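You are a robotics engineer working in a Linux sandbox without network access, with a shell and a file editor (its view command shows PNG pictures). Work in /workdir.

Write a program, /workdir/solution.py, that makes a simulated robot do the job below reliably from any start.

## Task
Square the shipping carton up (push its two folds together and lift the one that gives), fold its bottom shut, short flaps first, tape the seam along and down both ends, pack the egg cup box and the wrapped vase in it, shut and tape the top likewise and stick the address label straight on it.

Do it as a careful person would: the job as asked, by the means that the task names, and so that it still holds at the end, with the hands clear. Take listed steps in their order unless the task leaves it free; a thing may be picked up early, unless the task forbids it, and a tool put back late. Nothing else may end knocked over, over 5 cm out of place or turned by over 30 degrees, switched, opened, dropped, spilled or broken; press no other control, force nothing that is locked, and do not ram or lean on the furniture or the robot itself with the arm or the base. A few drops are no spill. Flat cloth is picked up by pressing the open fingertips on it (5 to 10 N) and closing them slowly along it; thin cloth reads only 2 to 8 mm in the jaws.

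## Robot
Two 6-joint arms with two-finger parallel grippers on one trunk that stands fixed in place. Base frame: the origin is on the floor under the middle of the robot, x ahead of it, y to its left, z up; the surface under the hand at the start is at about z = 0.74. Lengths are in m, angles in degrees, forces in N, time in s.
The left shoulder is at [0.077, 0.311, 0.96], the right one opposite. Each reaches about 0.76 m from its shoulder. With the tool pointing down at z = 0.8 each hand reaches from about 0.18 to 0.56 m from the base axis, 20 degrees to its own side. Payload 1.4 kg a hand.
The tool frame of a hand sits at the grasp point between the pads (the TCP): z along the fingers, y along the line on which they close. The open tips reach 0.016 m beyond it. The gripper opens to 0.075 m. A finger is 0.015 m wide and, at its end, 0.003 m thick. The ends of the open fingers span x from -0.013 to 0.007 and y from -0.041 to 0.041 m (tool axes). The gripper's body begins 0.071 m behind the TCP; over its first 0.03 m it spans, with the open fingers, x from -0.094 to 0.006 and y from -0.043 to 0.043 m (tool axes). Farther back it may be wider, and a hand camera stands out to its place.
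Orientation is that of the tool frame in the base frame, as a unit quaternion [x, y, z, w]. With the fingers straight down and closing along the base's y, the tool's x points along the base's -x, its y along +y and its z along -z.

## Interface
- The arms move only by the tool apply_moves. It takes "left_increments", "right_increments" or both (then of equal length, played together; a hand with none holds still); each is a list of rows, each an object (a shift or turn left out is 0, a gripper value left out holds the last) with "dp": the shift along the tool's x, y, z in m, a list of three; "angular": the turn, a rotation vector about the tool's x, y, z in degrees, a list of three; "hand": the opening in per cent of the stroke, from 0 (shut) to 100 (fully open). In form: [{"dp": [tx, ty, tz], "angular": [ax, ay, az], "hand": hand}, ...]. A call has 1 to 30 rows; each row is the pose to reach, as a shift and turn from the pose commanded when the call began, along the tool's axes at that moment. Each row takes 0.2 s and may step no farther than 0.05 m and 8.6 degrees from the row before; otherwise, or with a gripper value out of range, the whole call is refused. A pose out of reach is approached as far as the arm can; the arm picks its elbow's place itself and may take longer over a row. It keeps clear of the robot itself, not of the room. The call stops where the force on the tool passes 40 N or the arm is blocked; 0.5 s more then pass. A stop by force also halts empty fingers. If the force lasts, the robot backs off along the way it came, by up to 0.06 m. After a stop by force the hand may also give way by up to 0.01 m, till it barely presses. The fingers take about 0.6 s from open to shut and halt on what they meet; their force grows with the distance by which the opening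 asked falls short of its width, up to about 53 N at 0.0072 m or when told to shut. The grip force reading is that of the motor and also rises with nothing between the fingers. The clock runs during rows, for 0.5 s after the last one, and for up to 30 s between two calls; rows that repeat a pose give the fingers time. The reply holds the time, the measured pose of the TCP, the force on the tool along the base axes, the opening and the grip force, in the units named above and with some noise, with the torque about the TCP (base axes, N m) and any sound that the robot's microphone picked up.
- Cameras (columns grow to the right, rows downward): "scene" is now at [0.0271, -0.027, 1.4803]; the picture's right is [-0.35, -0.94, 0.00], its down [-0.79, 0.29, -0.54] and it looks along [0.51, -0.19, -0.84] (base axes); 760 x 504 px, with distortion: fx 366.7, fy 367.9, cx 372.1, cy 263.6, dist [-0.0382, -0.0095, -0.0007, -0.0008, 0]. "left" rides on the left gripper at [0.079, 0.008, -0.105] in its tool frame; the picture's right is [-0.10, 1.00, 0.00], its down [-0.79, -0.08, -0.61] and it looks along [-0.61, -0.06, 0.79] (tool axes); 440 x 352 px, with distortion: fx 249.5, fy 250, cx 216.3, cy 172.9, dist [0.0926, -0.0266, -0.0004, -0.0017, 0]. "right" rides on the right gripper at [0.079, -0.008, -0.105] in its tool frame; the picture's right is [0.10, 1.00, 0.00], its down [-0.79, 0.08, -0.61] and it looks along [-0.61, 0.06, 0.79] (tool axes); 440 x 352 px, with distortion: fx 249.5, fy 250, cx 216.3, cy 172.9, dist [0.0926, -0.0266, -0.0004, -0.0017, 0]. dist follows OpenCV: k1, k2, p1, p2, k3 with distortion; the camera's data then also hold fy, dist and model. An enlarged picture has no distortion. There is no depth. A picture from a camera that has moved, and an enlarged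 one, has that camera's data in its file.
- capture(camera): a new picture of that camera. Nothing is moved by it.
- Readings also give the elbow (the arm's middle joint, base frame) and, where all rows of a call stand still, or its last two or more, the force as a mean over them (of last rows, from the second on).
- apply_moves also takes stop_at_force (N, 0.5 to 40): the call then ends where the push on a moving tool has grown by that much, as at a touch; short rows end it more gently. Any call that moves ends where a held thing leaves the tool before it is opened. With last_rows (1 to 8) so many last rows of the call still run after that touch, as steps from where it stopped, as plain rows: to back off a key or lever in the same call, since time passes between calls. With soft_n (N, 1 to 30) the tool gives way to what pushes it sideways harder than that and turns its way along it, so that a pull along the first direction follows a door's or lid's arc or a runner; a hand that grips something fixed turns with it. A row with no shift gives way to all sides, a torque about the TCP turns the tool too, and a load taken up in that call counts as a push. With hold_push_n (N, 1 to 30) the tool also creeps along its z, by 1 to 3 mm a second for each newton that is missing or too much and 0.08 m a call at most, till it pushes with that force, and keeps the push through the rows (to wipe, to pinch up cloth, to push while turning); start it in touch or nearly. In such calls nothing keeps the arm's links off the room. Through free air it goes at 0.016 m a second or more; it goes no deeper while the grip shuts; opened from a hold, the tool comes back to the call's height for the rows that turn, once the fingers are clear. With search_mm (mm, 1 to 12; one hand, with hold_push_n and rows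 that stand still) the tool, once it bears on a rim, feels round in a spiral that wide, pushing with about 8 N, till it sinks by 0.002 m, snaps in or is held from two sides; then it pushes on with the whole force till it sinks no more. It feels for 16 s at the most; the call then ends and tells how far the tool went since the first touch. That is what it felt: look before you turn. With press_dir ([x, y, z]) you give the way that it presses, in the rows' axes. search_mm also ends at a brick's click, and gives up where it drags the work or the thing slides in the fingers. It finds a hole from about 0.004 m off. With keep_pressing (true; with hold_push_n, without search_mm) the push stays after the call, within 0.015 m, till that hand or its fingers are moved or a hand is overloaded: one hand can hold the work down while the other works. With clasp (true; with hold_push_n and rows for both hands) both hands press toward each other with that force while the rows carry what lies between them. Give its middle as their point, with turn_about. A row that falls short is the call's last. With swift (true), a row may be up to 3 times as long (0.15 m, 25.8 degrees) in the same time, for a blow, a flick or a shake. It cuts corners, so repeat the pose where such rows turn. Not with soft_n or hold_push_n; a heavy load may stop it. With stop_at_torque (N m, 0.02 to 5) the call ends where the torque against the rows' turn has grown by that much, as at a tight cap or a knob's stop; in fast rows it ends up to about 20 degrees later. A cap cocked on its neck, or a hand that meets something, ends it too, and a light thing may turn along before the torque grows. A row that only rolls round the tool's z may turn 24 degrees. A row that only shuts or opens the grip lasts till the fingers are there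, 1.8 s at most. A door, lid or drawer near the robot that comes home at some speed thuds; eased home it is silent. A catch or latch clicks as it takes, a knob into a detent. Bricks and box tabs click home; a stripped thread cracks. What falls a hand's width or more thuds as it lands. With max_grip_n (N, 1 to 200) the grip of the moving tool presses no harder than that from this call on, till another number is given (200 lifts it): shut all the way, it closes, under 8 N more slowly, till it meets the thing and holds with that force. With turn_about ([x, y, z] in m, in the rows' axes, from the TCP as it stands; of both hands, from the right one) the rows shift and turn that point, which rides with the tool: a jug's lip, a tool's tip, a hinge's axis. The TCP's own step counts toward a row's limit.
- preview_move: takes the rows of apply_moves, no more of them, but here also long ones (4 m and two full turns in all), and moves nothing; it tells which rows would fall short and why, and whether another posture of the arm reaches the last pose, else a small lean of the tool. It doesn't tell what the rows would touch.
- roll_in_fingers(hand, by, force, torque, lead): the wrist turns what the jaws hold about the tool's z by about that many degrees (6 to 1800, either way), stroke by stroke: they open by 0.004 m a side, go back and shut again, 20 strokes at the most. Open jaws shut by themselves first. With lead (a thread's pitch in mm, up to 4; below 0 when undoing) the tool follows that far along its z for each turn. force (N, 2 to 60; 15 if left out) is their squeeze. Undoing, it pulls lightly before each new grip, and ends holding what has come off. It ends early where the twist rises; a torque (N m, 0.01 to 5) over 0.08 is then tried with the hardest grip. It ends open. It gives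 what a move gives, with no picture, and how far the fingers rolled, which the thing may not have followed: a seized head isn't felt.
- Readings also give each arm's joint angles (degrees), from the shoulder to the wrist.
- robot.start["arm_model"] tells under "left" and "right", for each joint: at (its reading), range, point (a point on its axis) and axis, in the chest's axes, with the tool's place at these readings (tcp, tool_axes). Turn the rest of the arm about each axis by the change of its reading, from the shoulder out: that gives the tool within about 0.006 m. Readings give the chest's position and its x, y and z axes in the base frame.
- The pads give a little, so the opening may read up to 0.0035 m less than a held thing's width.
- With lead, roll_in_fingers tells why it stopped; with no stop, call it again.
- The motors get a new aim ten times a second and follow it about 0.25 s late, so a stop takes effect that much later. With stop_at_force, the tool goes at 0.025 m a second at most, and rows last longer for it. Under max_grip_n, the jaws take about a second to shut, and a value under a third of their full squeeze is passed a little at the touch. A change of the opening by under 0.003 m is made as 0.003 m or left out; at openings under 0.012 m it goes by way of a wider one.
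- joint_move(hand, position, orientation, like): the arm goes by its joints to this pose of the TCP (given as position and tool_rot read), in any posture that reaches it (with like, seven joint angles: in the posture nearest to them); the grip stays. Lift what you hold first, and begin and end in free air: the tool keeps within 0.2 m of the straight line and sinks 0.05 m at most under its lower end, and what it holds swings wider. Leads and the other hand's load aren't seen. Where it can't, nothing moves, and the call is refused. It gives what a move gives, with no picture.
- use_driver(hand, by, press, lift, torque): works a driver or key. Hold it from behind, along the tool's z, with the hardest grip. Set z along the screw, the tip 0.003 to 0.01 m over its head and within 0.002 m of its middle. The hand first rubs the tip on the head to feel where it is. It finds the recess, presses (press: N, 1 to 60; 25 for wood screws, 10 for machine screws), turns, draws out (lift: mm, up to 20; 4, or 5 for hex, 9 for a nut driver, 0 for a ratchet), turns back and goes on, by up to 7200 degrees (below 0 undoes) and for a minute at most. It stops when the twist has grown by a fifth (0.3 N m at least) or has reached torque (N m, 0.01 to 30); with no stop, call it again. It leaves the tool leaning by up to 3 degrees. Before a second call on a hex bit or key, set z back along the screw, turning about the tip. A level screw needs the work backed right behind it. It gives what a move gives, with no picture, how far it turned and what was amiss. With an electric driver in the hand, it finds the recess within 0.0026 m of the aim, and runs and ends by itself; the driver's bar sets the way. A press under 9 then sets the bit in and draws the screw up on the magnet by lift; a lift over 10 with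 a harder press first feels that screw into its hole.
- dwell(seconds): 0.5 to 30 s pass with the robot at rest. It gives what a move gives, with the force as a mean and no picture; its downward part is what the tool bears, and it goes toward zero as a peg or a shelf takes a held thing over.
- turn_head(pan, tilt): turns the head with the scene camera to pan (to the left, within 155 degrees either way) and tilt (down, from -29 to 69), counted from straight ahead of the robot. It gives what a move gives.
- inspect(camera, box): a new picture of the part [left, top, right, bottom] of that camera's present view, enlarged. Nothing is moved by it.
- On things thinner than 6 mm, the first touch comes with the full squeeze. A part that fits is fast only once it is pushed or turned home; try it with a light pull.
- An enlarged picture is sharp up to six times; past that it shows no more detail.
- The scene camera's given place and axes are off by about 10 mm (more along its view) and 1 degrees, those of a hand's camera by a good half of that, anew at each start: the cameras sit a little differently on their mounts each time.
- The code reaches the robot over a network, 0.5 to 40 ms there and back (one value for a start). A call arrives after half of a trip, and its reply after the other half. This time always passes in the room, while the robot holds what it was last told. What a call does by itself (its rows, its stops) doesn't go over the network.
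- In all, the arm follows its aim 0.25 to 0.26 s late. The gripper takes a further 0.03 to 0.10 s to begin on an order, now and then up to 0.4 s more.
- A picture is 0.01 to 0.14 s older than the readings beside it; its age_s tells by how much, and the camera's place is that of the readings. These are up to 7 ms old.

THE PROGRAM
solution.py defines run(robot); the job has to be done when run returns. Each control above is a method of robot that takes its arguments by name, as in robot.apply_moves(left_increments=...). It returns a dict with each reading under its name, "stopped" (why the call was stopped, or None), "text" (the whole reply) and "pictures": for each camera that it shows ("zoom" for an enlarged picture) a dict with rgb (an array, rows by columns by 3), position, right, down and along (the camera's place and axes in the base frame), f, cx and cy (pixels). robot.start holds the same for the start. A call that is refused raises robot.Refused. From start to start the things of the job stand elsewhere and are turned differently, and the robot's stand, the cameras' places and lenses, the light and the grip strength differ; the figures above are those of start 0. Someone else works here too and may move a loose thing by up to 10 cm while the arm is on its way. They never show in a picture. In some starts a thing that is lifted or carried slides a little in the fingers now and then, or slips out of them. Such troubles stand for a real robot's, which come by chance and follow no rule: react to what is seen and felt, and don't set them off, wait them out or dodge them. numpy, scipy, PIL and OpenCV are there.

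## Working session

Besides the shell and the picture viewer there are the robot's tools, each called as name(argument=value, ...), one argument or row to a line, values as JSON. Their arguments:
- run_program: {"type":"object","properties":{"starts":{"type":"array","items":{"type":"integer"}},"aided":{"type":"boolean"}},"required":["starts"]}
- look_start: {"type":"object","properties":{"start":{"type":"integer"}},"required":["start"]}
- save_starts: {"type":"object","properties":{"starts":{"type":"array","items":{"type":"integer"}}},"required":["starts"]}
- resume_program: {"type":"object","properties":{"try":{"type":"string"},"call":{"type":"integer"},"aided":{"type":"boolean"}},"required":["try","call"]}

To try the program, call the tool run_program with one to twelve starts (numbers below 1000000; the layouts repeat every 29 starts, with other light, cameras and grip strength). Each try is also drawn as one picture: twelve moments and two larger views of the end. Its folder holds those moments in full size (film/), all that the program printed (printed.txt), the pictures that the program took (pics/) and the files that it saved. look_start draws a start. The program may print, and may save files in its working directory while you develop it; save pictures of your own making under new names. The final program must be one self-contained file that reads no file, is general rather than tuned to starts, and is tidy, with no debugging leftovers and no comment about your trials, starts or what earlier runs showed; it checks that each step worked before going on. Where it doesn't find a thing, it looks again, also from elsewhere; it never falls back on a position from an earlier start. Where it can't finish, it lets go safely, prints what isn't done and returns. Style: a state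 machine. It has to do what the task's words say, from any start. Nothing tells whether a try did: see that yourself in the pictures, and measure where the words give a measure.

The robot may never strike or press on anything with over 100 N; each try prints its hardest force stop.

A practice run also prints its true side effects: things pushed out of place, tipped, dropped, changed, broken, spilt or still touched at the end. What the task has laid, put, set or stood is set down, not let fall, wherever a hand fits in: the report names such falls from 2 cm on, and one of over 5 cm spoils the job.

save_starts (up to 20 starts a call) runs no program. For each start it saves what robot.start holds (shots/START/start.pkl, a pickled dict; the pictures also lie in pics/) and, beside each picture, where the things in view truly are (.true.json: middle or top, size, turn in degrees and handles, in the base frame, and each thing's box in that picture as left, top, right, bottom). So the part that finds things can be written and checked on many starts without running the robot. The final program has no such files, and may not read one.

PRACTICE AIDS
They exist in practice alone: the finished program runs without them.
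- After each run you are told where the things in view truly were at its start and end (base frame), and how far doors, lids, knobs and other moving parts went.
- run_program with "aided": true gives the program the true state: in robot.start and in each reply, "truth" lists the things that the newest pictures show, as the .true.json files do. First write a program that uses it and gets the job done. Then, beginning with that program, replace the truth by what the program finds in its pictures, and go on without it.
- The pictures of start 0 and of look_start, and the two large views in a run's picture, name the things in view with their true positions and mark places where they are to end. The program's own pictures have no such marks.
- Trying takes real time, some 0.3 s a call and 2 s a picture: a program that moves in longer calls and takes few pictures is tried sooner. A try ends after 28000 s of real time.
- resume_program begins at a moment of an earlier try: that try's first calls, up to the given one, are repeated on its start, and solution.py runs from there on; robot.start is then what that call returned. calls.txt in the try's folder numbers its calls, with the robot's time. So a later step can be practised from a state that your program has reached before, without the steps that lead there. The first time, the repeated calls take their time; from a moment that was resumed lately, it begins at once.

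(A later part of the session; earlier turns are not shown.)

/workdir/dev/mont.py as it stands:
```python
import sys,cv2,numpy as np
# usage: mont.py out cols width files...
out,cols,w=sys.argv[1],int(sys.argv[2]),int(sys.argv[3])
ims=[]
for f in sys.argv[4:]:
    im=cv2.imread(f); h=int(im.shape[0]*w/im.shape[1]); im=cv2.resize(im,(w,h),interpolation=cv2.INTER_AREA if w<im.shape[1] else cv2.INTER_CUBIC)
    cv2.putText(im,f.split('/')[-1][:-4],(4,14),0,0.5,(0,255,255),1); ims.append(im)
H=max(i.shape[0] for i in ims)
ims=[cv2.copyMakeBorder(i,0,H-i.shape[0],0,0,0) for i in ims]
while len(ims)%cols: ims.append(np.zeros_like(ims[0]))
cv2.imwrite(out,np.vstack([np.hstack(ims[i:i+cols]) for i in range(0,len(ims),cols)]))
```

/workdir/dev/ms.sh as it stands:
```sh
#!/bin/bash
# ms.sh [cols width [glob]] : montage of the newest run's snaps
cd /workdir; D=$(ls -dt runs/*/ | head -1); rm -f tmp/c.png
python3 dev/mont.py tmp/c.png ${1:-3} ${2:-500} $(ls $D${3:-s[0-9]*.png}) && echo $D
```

resume_program(
  try="070_start0",
  call=475,
  aided=true,
)

```text
start 0: the program crashed; ended at 800 s after 45 calls; force stops 0; side effects: pot carton back top is still touched; pot carton front top is still touched; picture: runs/073_start0/film.png
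truly, at the start (base frame, m): shipping carton middle [0.418, -0.008, 0.742], turned -100.0 degrees; egg cup box middle [0.435, 0.176, 0.763], turned -57.0 degrees; shipping carton inside top [0.372, 0.001, 0.813], turned -100.0 degrees; wrapped vase middle [0.605, 0.137, 0.762], turned 7.0 degrees; address label middle [0.317, -0.351, 0.815], turned -76.0 degrees; shipping carton back bottom flap middle [0.305, -0.129, 0.751], turned to 0.0 degrees (shut 90.0, open 0.0); shipping carton back wall middle [0.393, -0.146, 0.751], turned to 178.0 degrees (shut 90.0, open 0.0); shipping carton front bottom flap middle [0.331, 0.008, 0.742], turned to 0.0 degrees (shut 90.0, open 0.0); shipping carton left bottom flap middle [0.34, 0.037, 0.748], turned to 0.0 degrees (shut 90.0, open 0.0); shipping carton back top flap middle [0.48, -0.162, 0.751], turned to 0.0 degrees (shut 90.0, open 0.0); label feeder middle [0.342, -0.344, 0.777], turned -76.0 degrees; shipping carton left wall middle [0.424, 0.022, 0.748], turned to 2.0 degrees (shut 90.0, open 0.0); shipping carton front top flap middle [0.506, -0.024, 0.742], turned to 0.0 degrees (shut 90.0, open 0.0); shipping carton left top flap middle [0.507, 0.006, 0.748], turned to 0.0 degrees (shut 90.0, open 0.0); red tape gun middle [0.593, -0.413, 0.769], turned 114.0 degrees
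truly, at the end (base frame, m): shipping carton middle [0.378, -0.024, 0.795], turned 148.0 degrees; egg cup box middle [0.441, 0.052, 0.77], turned -35.0 degrees; address label middle [0.317, -0.351, 0.815], turned -76.0 degrees; shipping carton right top flap middle [0.36, 0.073, 0.844], turned to 89.8 degrees (shut 90.0, open 0.0); shipping carton front top flap middle [0.397, 0.006, 0.848], turned to 90.1 degrees (shut 90.0, open 0.0); shipping carton back top flap middle [0.435, 0.068, 0.848], turned to 90.1 degrees (shut 90.0, open 0.0); shipping carton right wall middle [0.33, 0.092, 0.795], turned to 89.6 degrees (shut 90.0, open 0.0); shipping carton back wall middle [0.454, 0.098, 0.795], turned to 90.4 degrees (shut 90.0, open 0.0); shipping carton left top flap middle [0.472, 0.001, 0.844], turned to 89.8 degrees (shut 90.0, open 0.0); shipping carton left wall middle [0.502, -0.018, 0.795], turned to 89.6 degrees (shut 90.0, open 0.0); red tape gun middle [0.585, -0.381, 0.769], turned 116.0 degrees; label feeder middle [0.342, -0.344, 0.777], turned -76.0 degrees; leaflet middle [0.8, 0.016, 0.873], turned -88.0 degrees
truly, parts that move: shipping carton back bottom flap turns from 90 (shut) to 0 (open) degrees: 0 at the start, 0 to 0 on the way, 0 at the end; shipping carton back wall turns from 90 (shut) to 0 (open) degrees: 178 at the start, 90.4 to 178 on the way, 90.4 at the end; shipping carton front bottom flap turns from 90 (shut) to 0 (open) degrees: 0 at the start, 0 to 0 on the way, 0 at the end; shipping carton left bottom flap turns from 90 (shut) to 0 (open) degrees: 0 at the start, 0 to 0 on the way, 0 at the end; shipping carton back top flap turns from 90 (shut) to 0 (open) degrees: 0 at the start, 0 to 90.1 on the way, 90.1 at the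 end; shipping carton left wall turns from 90 (shut) to 0 (open) degrees: 2 at the start, 2 to 89.6 on the way, 89.6 at the end; shipping carton front top flap turns from 90 (shut) to 0 (open) degrees: 0 at the start, 0 to 90.1 on the way, 90.1 at the end; shipping carton left top flap turns from 90 (shut) to 0 (open) degrees: 0 at the start, 0 to 89.8 on the way, 89.8 at the end
grasp 42 10
[485] r [ 0.686 -0.433  0.782] d [-1 -2  1] [0 0 0] F [-5.6  2.4 -0.1] w 0.0746
[486] r [ 0.676 -0.433  0.768] d [ 0  3 -1] [0 1 0] F [ 2.4 -0.7  1.7] w 0.0419
[487] r [ 0.677 -0.433  0.769] d [ 1  4 -1] [0 0 0] F [3.1 0.3 1.4] w 0.0392
[488] r [ 0.631 -0.426  0.767] d [ 4  0 -3] [0 0 1] F [ 3.3 -2.   1.2] w 0.0392
{'centre': [0.595, -0.384, 0.769], 'yaw': 111.0, 'tilt': 0, 'foot_top_z': [0.74, 0.798], 'handles': [[0.645, -0.465, 0.769]], 'size': [0.307, 0.125, 0.058]}
grasp 42 0
[504] r [ 0.647 -0.427  0.778] d [-1  1 -2] [0 0 0] F [-4.4  2.2  1. ] w 0.075
[505] r [ 0.638 -0.429  0.764] d [ 1  3 -5] [0 0 1] F [4.  0.1 1.8] w 0.0419
[506] r [ 0.639 -0.429  0.765] d [ 2  3 -4] [0 0 1] F [2.6 0.1 0.8] w 0.0393
[507] r [ 0.617 -0.434  0.782] d [ -6   4 -16] [1 2 0] F [ 2.7 -1.7 -3.3] w 0.0406
STOP stopped in row 4 (right hand): the held thing left the tool; the commanded pose is now the measured one
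[508] r [ 0.607 -0.442  0.815] d [0 0 0] [0 0 0] F [ 1.9 -1.2 -0.7] w 0.0169
[509] r [ 0.607 -0.441  0.814] d [ 0  1 -1] [0 0 0] F [ 0.5  0.2 -0.4] w 0.0
(array([0.2024, 0.0227, 0.0108]), array([-0.9851,  0.    ,  0.172 ]))
[511] r [ 0.576 -0.452  0.933] d [ 5  5 15] [ 2 -2  0] F [-0.6  0.4 -0.6] w 0.0
[ 0.2657 -0.1007  0.1202] [ 0.1199 -0.     -0.9928]
CHECKPOINT gun call 520
Traceback (most recent call last):
  File "solution.py", line 5, in run
    exp.run(robot)
    ~~~~~~~^^^^^^^
  File "/workdir/dev/exp.py", line 4, in run
    tape(b); b.save('taped2')
    ~~~~^^^
  File "/workdir/dev/steps2.py", line 56, in tape
    tape_start(b,quiet); rep('half'); tape_end(b,quiet); rep('held'); tape_down(b,quiet); rep('down'); cut(b,rep); gun_back(b)
    ~~~~~~~~~~^^^^^^^^^
  File "/workdir/dev/steps1.py", line 48, in tape_start
    b.move({R:at(0.15,0.04)},swing=True,speed=0.15); b.settle(R); b.track({R:at(0.14,-0.055)},speed=0.08); b.settle(R); rep('before')
    ~~~~~~^^^^^^^^^^^^^^^^^^^^^^^^^^^^^^^^^^^^^^^^^
  File "/workdir/dev/lib.py", line 131, in move
    if q1 is None: raise RuntimeError('unreachable %s %s'%(h.name,p1))
                   ^^^^^^^^^^^^^^^^^^^^^^^^^^^^^^^^^^^^^^^^^^^^^^^^^^^
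RuntimeError: unreachable right [0.6075 0.2448 0.9785]
```

```bash
cd /workdir; D=$(ls -dt runs/*/ | head -1); cut -c1-130 $D/printed.txt | head -9; dev/ms.sh 5 330
```

```text
grasp 42 10
[485] r [ 0.686 -0.433  0.782] d [-1 -2  1] [0 0 0] F [-5.6  2.4 -0.1] w 0.0746
[486] r [ 0.676 -0.433  0.768] d [ 0  3 -1] [0 1 0] F [ 2.4 -0.7  1.7] w 0.0419
[487] r [ 0.677 -0.433  0.769] d [ 1  4 -1] [0 0 0] F [3.1 0.3 1.4] w 0.0392
[488] r [ 0.631 -0.426  0.767] d [ 4  0 -3] [0 0 1] F [ 3.3 -2.   1.2] w 0.0392
{'centre': [0.595, -0.384, 0.769], 'yaw': 111.0, 'tilt': 0, 'foot_top_z': [0.74, 0.798], 'handles': [[0.645, -0.465, 0.769]], 'siz
grasp 42 0
[504] r [ 0.647 -0.427  0.778] d [-1  1 -2] [0 0 0] F [-4.4  2.2  1. ] w 0.075
[505] r [ 0.638 -0.429  0.764] d [ 1  3 -5] [0 0 1] F [4.  0.1 1.8] w 0.0419
runs/073_start0/
```

View /workdir/tmp/c.png

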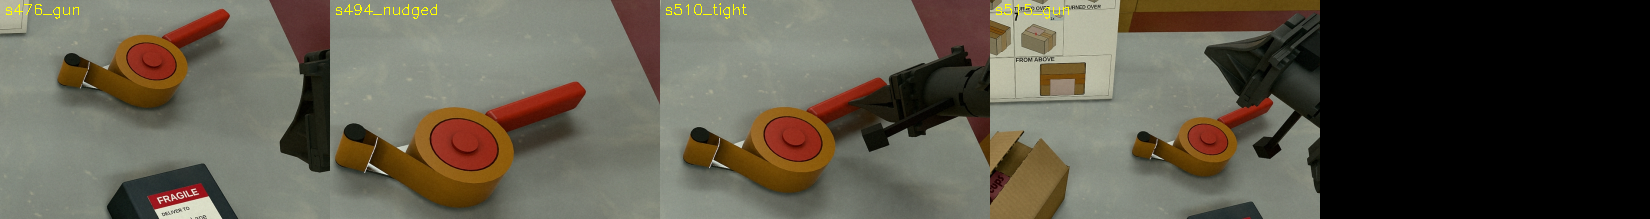

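```bash
cd /workdir; ls dev; wc -l dev/*.py
```

```text
__pycache__
clear.py
d.sh
dry.py
exp.py
kin.py
lib.py
lib_old.py
mont.py
ms.sh
steps0.py
steps1.py
steps2.py
stiff.py
vis.py
   14 dev/clear.py
   28 dev/dry.py
    4 dev/exp.py
   42 dev/kin.py
  237 dev/lib.py
  162 dev/lib_old.py
   11 dev/mont.py
  177 dev/steps0.py
  124 dev/steps1.py
   91 dev/steps2.py
   11 dev/stiff.py
   14 dev/vis.py
  915 total
```

```bash
cd /workdir; cat dev/lib.py
```

```text
import numpy as np, json, pickle, os, time
from scipy.spatial.transform import Rotation as Rot
np.set_printoptions(precision=4,suppress=True,linewidth=170)
X,Y,Z=np.eye(3)
TABLE=0.74
def unit(v):
    v=np.asarray(v,float); return v/np.linalg.norm(v)
def rot(axis,deg):
    a=unit(axis); t=np.radians(deg)
    K=np.array([[0,-a[2],a[1]],[a[2],0,-a[0]],[-a[1],a[0],0]])
    return np.eye(3)+np.sin(t)*K+(1-np.cos(t))*K@K
def rotvec(R): return np.degrees(Rot.from_matrix(R).as_rotvec())
def frame(z,y=None,x=None):
    z=unit(z)
    if y is not None:
        y=unit(np.asarray(y,float)-z*(z@y)); return np.column_stack([np.cross(y,z),y,z])
    x=unit(np.asarray(x,float)-z*(z@x)); return np.column_stack([x,np.cross(z,x),z])
def heading(deg): return np.array([np.cos(np.radians(deg)),np.sin(np.radians(deg)),0.])
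def aim(az,down,roll=0):
    "tool z at azimuth az, pitched down; roll 0: jaws level, camera below/behind"
    return rot(Z,az)@rot(Y,down)@rot(X,roll)@np.array([[0,0,1.],[0,1,0],[-1,0,0]])
def wrap(a): return (a+180)%360-180
LO=np.array([-148,-88,2,-88,2,-118.]); HI=np.array([173,118,175,88,178,118.])
class Kin:
    "q: base yaw (ccw), shoulder, elbow, pitch, wrist yaw (ccw, 0 straight), roll"
    lo=np.array([-140,-88,2,-88,-88,-118.]); hi=np.array([140,118,175,88,88,118.])
    U,F,FO,WL,TL,TO,SO=0.264,0.245,0.06,0.074,0.1664,0.044,0.02
    def __init__(s,hand):
        s.sg=1 if hand=='left' else -1
        s.base=np.array([0.06,0.3*s.sg,0.96])
    def from_reading(s,j):
        return np.array([-s.sg*j[0],j[1],j[3],j[4],s.sg*(j[5]-90),-s.sg*j[6]])
    def chain(s,q):
        R=rot(Z,q[0]); sh=s.base+R@[s.SO,0,0]
        R=R@rot(Y,q[1]); el=sh+R@[0,0,s.U]
        R=R@rot(Y,q[2]-90); w1=el+R@[s.F,0,s.FO]
        R=R@rot(Y,q[3]); w2=w1+R@[s.WL,0,0]; up=R[:,2]
        R=R@rot(Z,q[4])@rot(X,q[5]); p=w2+R@[s.TL,0,-s.TO]
        return p,R@np.array([[0,0,1.],[0,1,0],[-1,0,0]]),(sh,el,w1,w2,up)
    def fk(s,q): return s.chain(q)[:2]
    def ik(s,p,R):
        w=p-s.TL*R[:,2]-s.TO*R[:,0]-s.base
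        q0=np.degrees(np.arctan2(w[1],w[0])); M=rot(Z,-q0)@R
        z=M[:,2]; q4=np.degrees(np.arcsin(np.clip(z[1],-1,1))); pit=np.degrees(np.arctan2(-z[2],z[0]))
        if pit<-120: pit+=360
        y=rot(Z,-q4)@rot(Y,-pit)@M[:,1]; q5=np.degrees(np.arctan2(y[2],y[1]))
        a=np.hypot(w[0],w[1])-s.SO-s.WL*np.cos(np.radians(pit)); b=w[2]+s.WL*np.sin(np.radians(pit))
        d=np.hypot(a,b); f=np.hypot(s.F,s.FO)
        c=(d*d-s.U**2-f*f)/(2*s.U*f)
        if abs(c)>1: return None
        e=np.arccos(c)
        q1=np.degrees(np.arctan2(a,b)-np.arctan2(f*np.sin(e),s.U+f*c)); q2=np.degrees(e+np.arctan2(s.FO,s.F))
        return np.array([q0,q1,q2,pit-(q1+q2-90),q4,q5])
    def margin(s,p,R):
        q=s.ik(p,R)
        if q is None: return -90.
        lo=s.lo.copy(); lo[2]=25
        return float(min((q-lo).min(),(s.hi-q).min()))

STIFF=np.radians([80,80,80,10,10,10.])
FRICTION=np.array([0.2,1.0,0.7,0.8,0.75,0.75])
TCP=np.zeros(3); TIP=np.array([0,0,0.016])
class Goal:
    "tool point `at` to p, tool axes R, pushing there with force push"
    def __init__(s,p=None,R=None,grip=None,push=(0,0,0),at=TCP):
        s.p=None if p is None else np.array(p,float); s.R=R; s.grip=grip; s.push=None if push is None else np.array(push,float); s.at=np.array(at,float)
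class Hand(Kin):
    def __init__(s,name):
        super().__init__(name); s.name=name; s.grip=100.; s.weight=0.; s.com=np.zeros(3); s.way=np.zeros(6); s.bias=np.zeros(6); s.wrench=np.zeros(6)
    def read(s,r):
        n=s.name
        s.p=np.array(r[n+'_position']); s.R=Rot.from_quat(r[n+'_tool_rot']).as_matrix()
        s.force=np.array(r[n+'_ft_force']); s.torque=np.array(r[n+'_wrist_torque']); s.width=r[n+'_width']
        s.q=s.from_reading(r[n+'_joint angles']); s.gf=r[n+'_grasp_force']
    def sync(s):
        s.cp,s.cR=s.p.copy(),s.R.copy(); s.wp,s.wR=s.p.copy(),s.R.copy(); s.wrench=np.zeros(6); s.way=np.zeros(6); s.bias=np.zeros(6)
    def at(s,pt): return s.p+s.R@pt
    def aimed(s,pt): return s.wp+s.wR@pt
    def jac(s,q):
        p,R,(sh,el,w1,w2,up)=s.chain(q); side=rot(Z,q[0])@Y
        ax=np.array([Z,side,side,side,up,R[:,2]]); pt=np.array([s.base,sh,el,w1,w2,w2])
        return np.vstack([np.cross(ax,p-pt).T,ax.T])
    def offset(s,q,R,wrench):
        lift=s.weight*Z
        return s.jac(q).T@(wrench+np.r_[lift,np.cross(R@s.com,lift)])/STIFF
    def observe(s,gain=0.8,bearing=False):
        "split the joints' lag into friction and load, and start the next move from where they are"
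        lag=s.ik(s.cp,s.cR)-s.q-s.offset(s.q,s.R,s.wrench); step=s.q-getattr(s,'before',s.q)
        if not getattr(s,'short',False): step=np.where(np.abs(s.way)>0.99,s.way,0)
        change=np.where(np.abs(step)>0.3,gain*(lag-FRICTION*np.sign(step)-s.bias),np.clip(s.bias,lag-FRICTION,lag+FRICTION)-s.bias)
        if bearing and np.abs(s.wrench).max()>0:
            give=s.jac(s.q).T@s.wrench/STIFF; extra=give*((give*STIFF)@change)/((give*STIFF)@give); change=change-extra; lag=lag-extra
        s.bias=s.bias+change
        s.way=np.clip((lag-s.bias)/FRICTION,-1,1); s.origin=s.q; s.before=s.q; s.short=True
    def felt(s):
        "force and torque that the tool exerts, from how far the joints trail"
        tau=STIFF*(s.ik(s.cp,s.cR)-s.q-FRICTION*s.way-s.offset(s.q,s.R,np.zeros(6)))
        return np.linalg.solve(s.jac(s.q).T,tau)
def slerp(A,B,t): return Rot.from_rotvec(Rot.from_matrix(B@A.T).as_rotvec()*t).as_matrix()@A
def angle(A,B): return float(np.linalg.norm(rotvec(A@B.T)))
class Bot:
    def __init__(s,robot,state=None):
        s.r=robot; s.L=Hand('left'); s.R=Hand('right'); s.n=0; s.truth={}; s.mem={}
        if state is None:
            s.take(robot.start); s.L.sync(); s.R.sync()
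        else:
            s.__dict__.update(pickle.load(open(state,'rb'))); s.take(robot.start)
    def save(s,name):
        pickle.dump({k:v for k,v in s.__dict__.items() if k not in('r','last')},open(f'{name}.state','wb')); print('CHECKPOINT',name,'call',s.n)
    def take(s,r):
        s.last=r
        if 'left_position' in r: s.L.read(r); s.R.read(r); s.t=r['time_s']
        for line in r.get('text','').splitlines():
            if 'heard' in line and line.replace('rip','').strip(' ,')[-1]!=':': print('  ~',line[:200])
        for t in r.get('truth') or []: s.truth[t['name']]=t
        return r
    def call(s,name,**k):
        s.n+=1
        return s.take(getattr(s.r,name)(**k))
    def move(s,*legs,speed=0.15,turn=35,swing=False,**opt):
        "legs: dicts hand -> Goal, played one after the other"
        hands=[h for h in(s.L,s.R) if any(h in leg for leg in legs)]
        rows={h:[] for h in hands}
        for leg in legs:
            spans={}; n=1
            for h in hands:
                g=leg.get(h) or Goal(push=None)
                R1=h.wR if g.R is None else g.R; a0=h.aimed(g.at); a1=a0 if g.p is None else g.p; p1=a1-R1@g.at
                w1=h.wrench if g.push is None else np.r_[g.push,np.cross(R1@g.at,g.push)]
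                q0,q1=h.ik(h.wp,h.wR),h.ik(p1,R1)
                if q1 is None: raise RuntimeError('unreachable %s %s'%(h.name,p1))
                n=max(n,np.linalg.norm(p1-h.wp)/(0.2*speed),np.linalg.norm(a1-a0)/(0.2*speed),angle(R1,h.wR)/(0.2*turn),np.abs(w1-h.wrench)[:3].max()/4)
                if swing: n=max(n,np.abs(q1-q0).max()/(0.2*turn))
                spans[h]=(g,R1,a0,a1,p1,w1,q0,q1)
            n=int(np.ceil(n-1e-6))
            for h,(g,R1,a0,a1,p1,w1,q0,q1) in spans.items():
                last=q0 if getattr(h,'origin',None) is None else h.origin; h.origin=None
                for i in range(1,n+1):
                    t=i/n
                    if swing: q=q0+(q1-q0)*t; R=h.fk(q)[1]
                    else:
                        R=slerp(h.wR,R1,t); q=h.ik(a0+(a1-a0)*t-R@g.at,R)
                        if q is None: raise RuntimeError('unreachable on the way %s'%h.name)
                    h.way=np.clip(h.way+(q-last)/0.4,-1,1); last=q
                    qc=q+h.offset(q,R,h.wrench+(w1-h.wrench)*t)+FRICTION*h.way+h.bias
                    lo=h.lo+1; lo[2]=20
                    if (qc<lo).any() or (qc>h.hi-1).any(): s.warn=getattr(s,'warn',0)+1; s.warn%12==1 and print('!! limit',h.name,np.round(qc))
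                    rows[h].append((np.clip(qc,lo,h.hi-1),g.grip))
                h.wp,h.wR,h.wrench=p1,R1,w1
        return s.send(rows,**opt)
    def send(s,rows,**opt):
        hands=list(rows); prev={h:h.ik(h.cp,h.cR) for h in hands}; poses={h:[] for h in hands}
        for i in range(len(rows[hands[0]])):
            k=1
            for h in hands:
                (pa,Ra),(pb,Rb)=h.fk(prev[h]),h.fk(rows[h][i][0])
                k=max(k,int(np.ceil(max(np.linalg.norm(pb-pa)/0.046,angle(Ra,Rb)/8))))
            for h in hands:
                q,grip=rows[h][i]
                poses[h]+=[(*h.fk(prev[h]+(q-prev[h])*j/k),grip) for j in range(1,k+1)]; prev[h]=q
        for i in range(0,len(poses[hands[0]]),30):
            k={}
            for h in hands:
                inc=k[h.name+'_increments']=[]
                for p,R,grip in poses[h][i:i+30]:
                    inc.append({'dp':(h.cR.T@(p-h.cp)).tolist(),'angular':rotvec(h.cR.T@R).tolist()})
                    if grip is not None: inc[-1]['hand']=h.grip=float(grip)
            for h in hands: h.before=h.q
            r=s.call('apply_moves',**k,**opt)
            for h in hands: h.short=len(poses[h])-i<=6
            for h in hands: h.cp,h.cR=poses[h][i:i+30][-1][:2]
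            if r['stopped']:
                print('STOP',r['stopped'])
                for h in hands: h.sync()
                return False
        return True
    def go(s,h,*a,speed=0.15,turn=35,swing=False,opt={},**k): return s.move({h:Goal(*a,**k)},speed=speed,turn=turn,swing=swing,**opt)
    def fly(s,h,*a,**k): return s.go(h,*a,speed=0.22,turn=40,swing=True,**k)
    def jaws(s,h,g,**opt): return s.move({h:Goal(grip=g,push=None)},**opt)
    def settle(s,*hands,n=3,tol=0.003):
        for i in range(n):
            off=[h for h in hands if np.linalg.norm(h.wp-h.p)>tol or angle(h.wR,h.R)>1.5]
            if not off: break
            for h in off: h.observe()
            s.move({h:Goal(push=None) for h in off})
    def pic(s,cam): return s.call('capture',camera=cam)['pictures'][cam]
    def zoom(s,cam,P,size,ref):
        d=np.array(P)-ref['position']; z=d@ref['along']; H,W=ref['shape']
        u,v=ref['cx']+ref['f']*(d@ref['right'])/z,ref['cy']+ref['f']*(d@ref['down'])/z
        w=min(size*ref['f']/z,W); hh=w*H/W
        u=np.clip(u,w/2,W-w/2); v=np.clip(v,hh/2,H-hh/2)
        return s.call('inspect',camera=cam,box=[int(u-w/2),int(v-hh/2),int(u+w/2),int(v+hh/2)])['pictures']['zoom']
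    def head(s,pan,tilt):
        s.call('turn_head',pan=pan,tilt=tilt); p=s.pic('scene'); s.ref={k:v for k,v in p.items() if k!='rgb'}; s.ref['shape']=p['rgb'].shape[:2]; return p
    def look(s,P,size=0.5): return s.zoom('scene',P,size,s.ref)
    def show(s,*hs,tag=''):
        for h in hs: print(f'[{s.n}]{tag} {h.name[0]}',np.round(h.p,3),'d',np.round((h.p-h.wp)*1000).astype(int),np.round(rotvec(h.R@h.wR.T)).astype(int),'F',h.force,'w',h.width)
def _snap(s,name,P,size=0.5):
    import cv2
    p=s.look(P,size); cv2.imwrite(f's{s.n:03d}_{name}.png',p['rgb'][:,:,::-1]); return p
def _hsnap(s,name,cam):
    import cv2
    p=s.pic(cam); cv2.imwrite(f's{s.n:03d}_{name}.png',p['rgb'][::-1,::-1,::-1]); return p
def _tr(s,n):
    t=s.truth.get(n); return None if t is None else {k:t[k] for k in('centre','yaw','tilt','foot_top_z','handles','size') if k in t}
def _angles(s):
    return ' '.join(n.replace('shipping carton ','').replace(' flap','').replace('bottom','B').replace('top','T')+'=%d'%t['now'] for n,t in sorted(s.truth.items()) if 'now' in t and any(k in n for k in s.mem.get('watch',('bottom','left wall'))))
Bot.snap=_snap; Bot.hsnap=_hsnap; Bot.tr=_tr; Bot.angles=_angles

def steep(h,p,roll=0,az=None,most=90,room=12,at=TIP):
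    "steepest tool pose with joint room at point p"
    p=np.array(p,float); d=p-h.base; a=np.degrees(np.arctan2(d[1],d[0])) if az is None else az
    for down in range(most,0,-3):
        R=aim(a,down,roll)
        if h.margin(p-R@at,R)>=room: return R
    raise RuntimeError('no pose')
def _hzoom(s,name,cam,P,size):
    import cv2
    p=s.pic(cam); ref={k:v for k,v in p.items() if k!='rgb'}; ref['shape']=p['rgb'].shape[:2]
    p=s.zoom(cam,P,size,ref); cv2.imwrite(f's{s.n:03d}_{name}.png',p['rgb'][::-1,::-1,::-1]); return p
Bot.hzoom=_hzoom
def _track(s,*legs,gain=0.8,tol=0.005,tries=1,each=None,bearing=False,**k):
    "play the legs one call each, taking up what the joints trail"
    for leg in legs:
        for i in range(tries):
            for h in leg: h.observe(gain,bearing)
            if not s.move(leg,**k): return False
            if all(np.linalg.norm(h.at(g.at)-h.aimed(g.at))<tol for h,g in leg.items()): break
        if each: each()
    return True
Bot.track=_track
def _pushing(h):
    "force at the tip that explains the joints' lag"
    J=h.jac(h.q); r=h.R@TIP; Jt=J[:3]+np.cross(J[3:].T,r).T
    lag=h.ik(h.cp,h.cR)-h.q-h.offset(h.q,h.R,np.zeros(6))-FRICTION*h.way
    return np.linalg.lstsq(Jt.T/STIFF[:,None],lag,rcond=None)[0]
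Hand.pushing=_pushing
```

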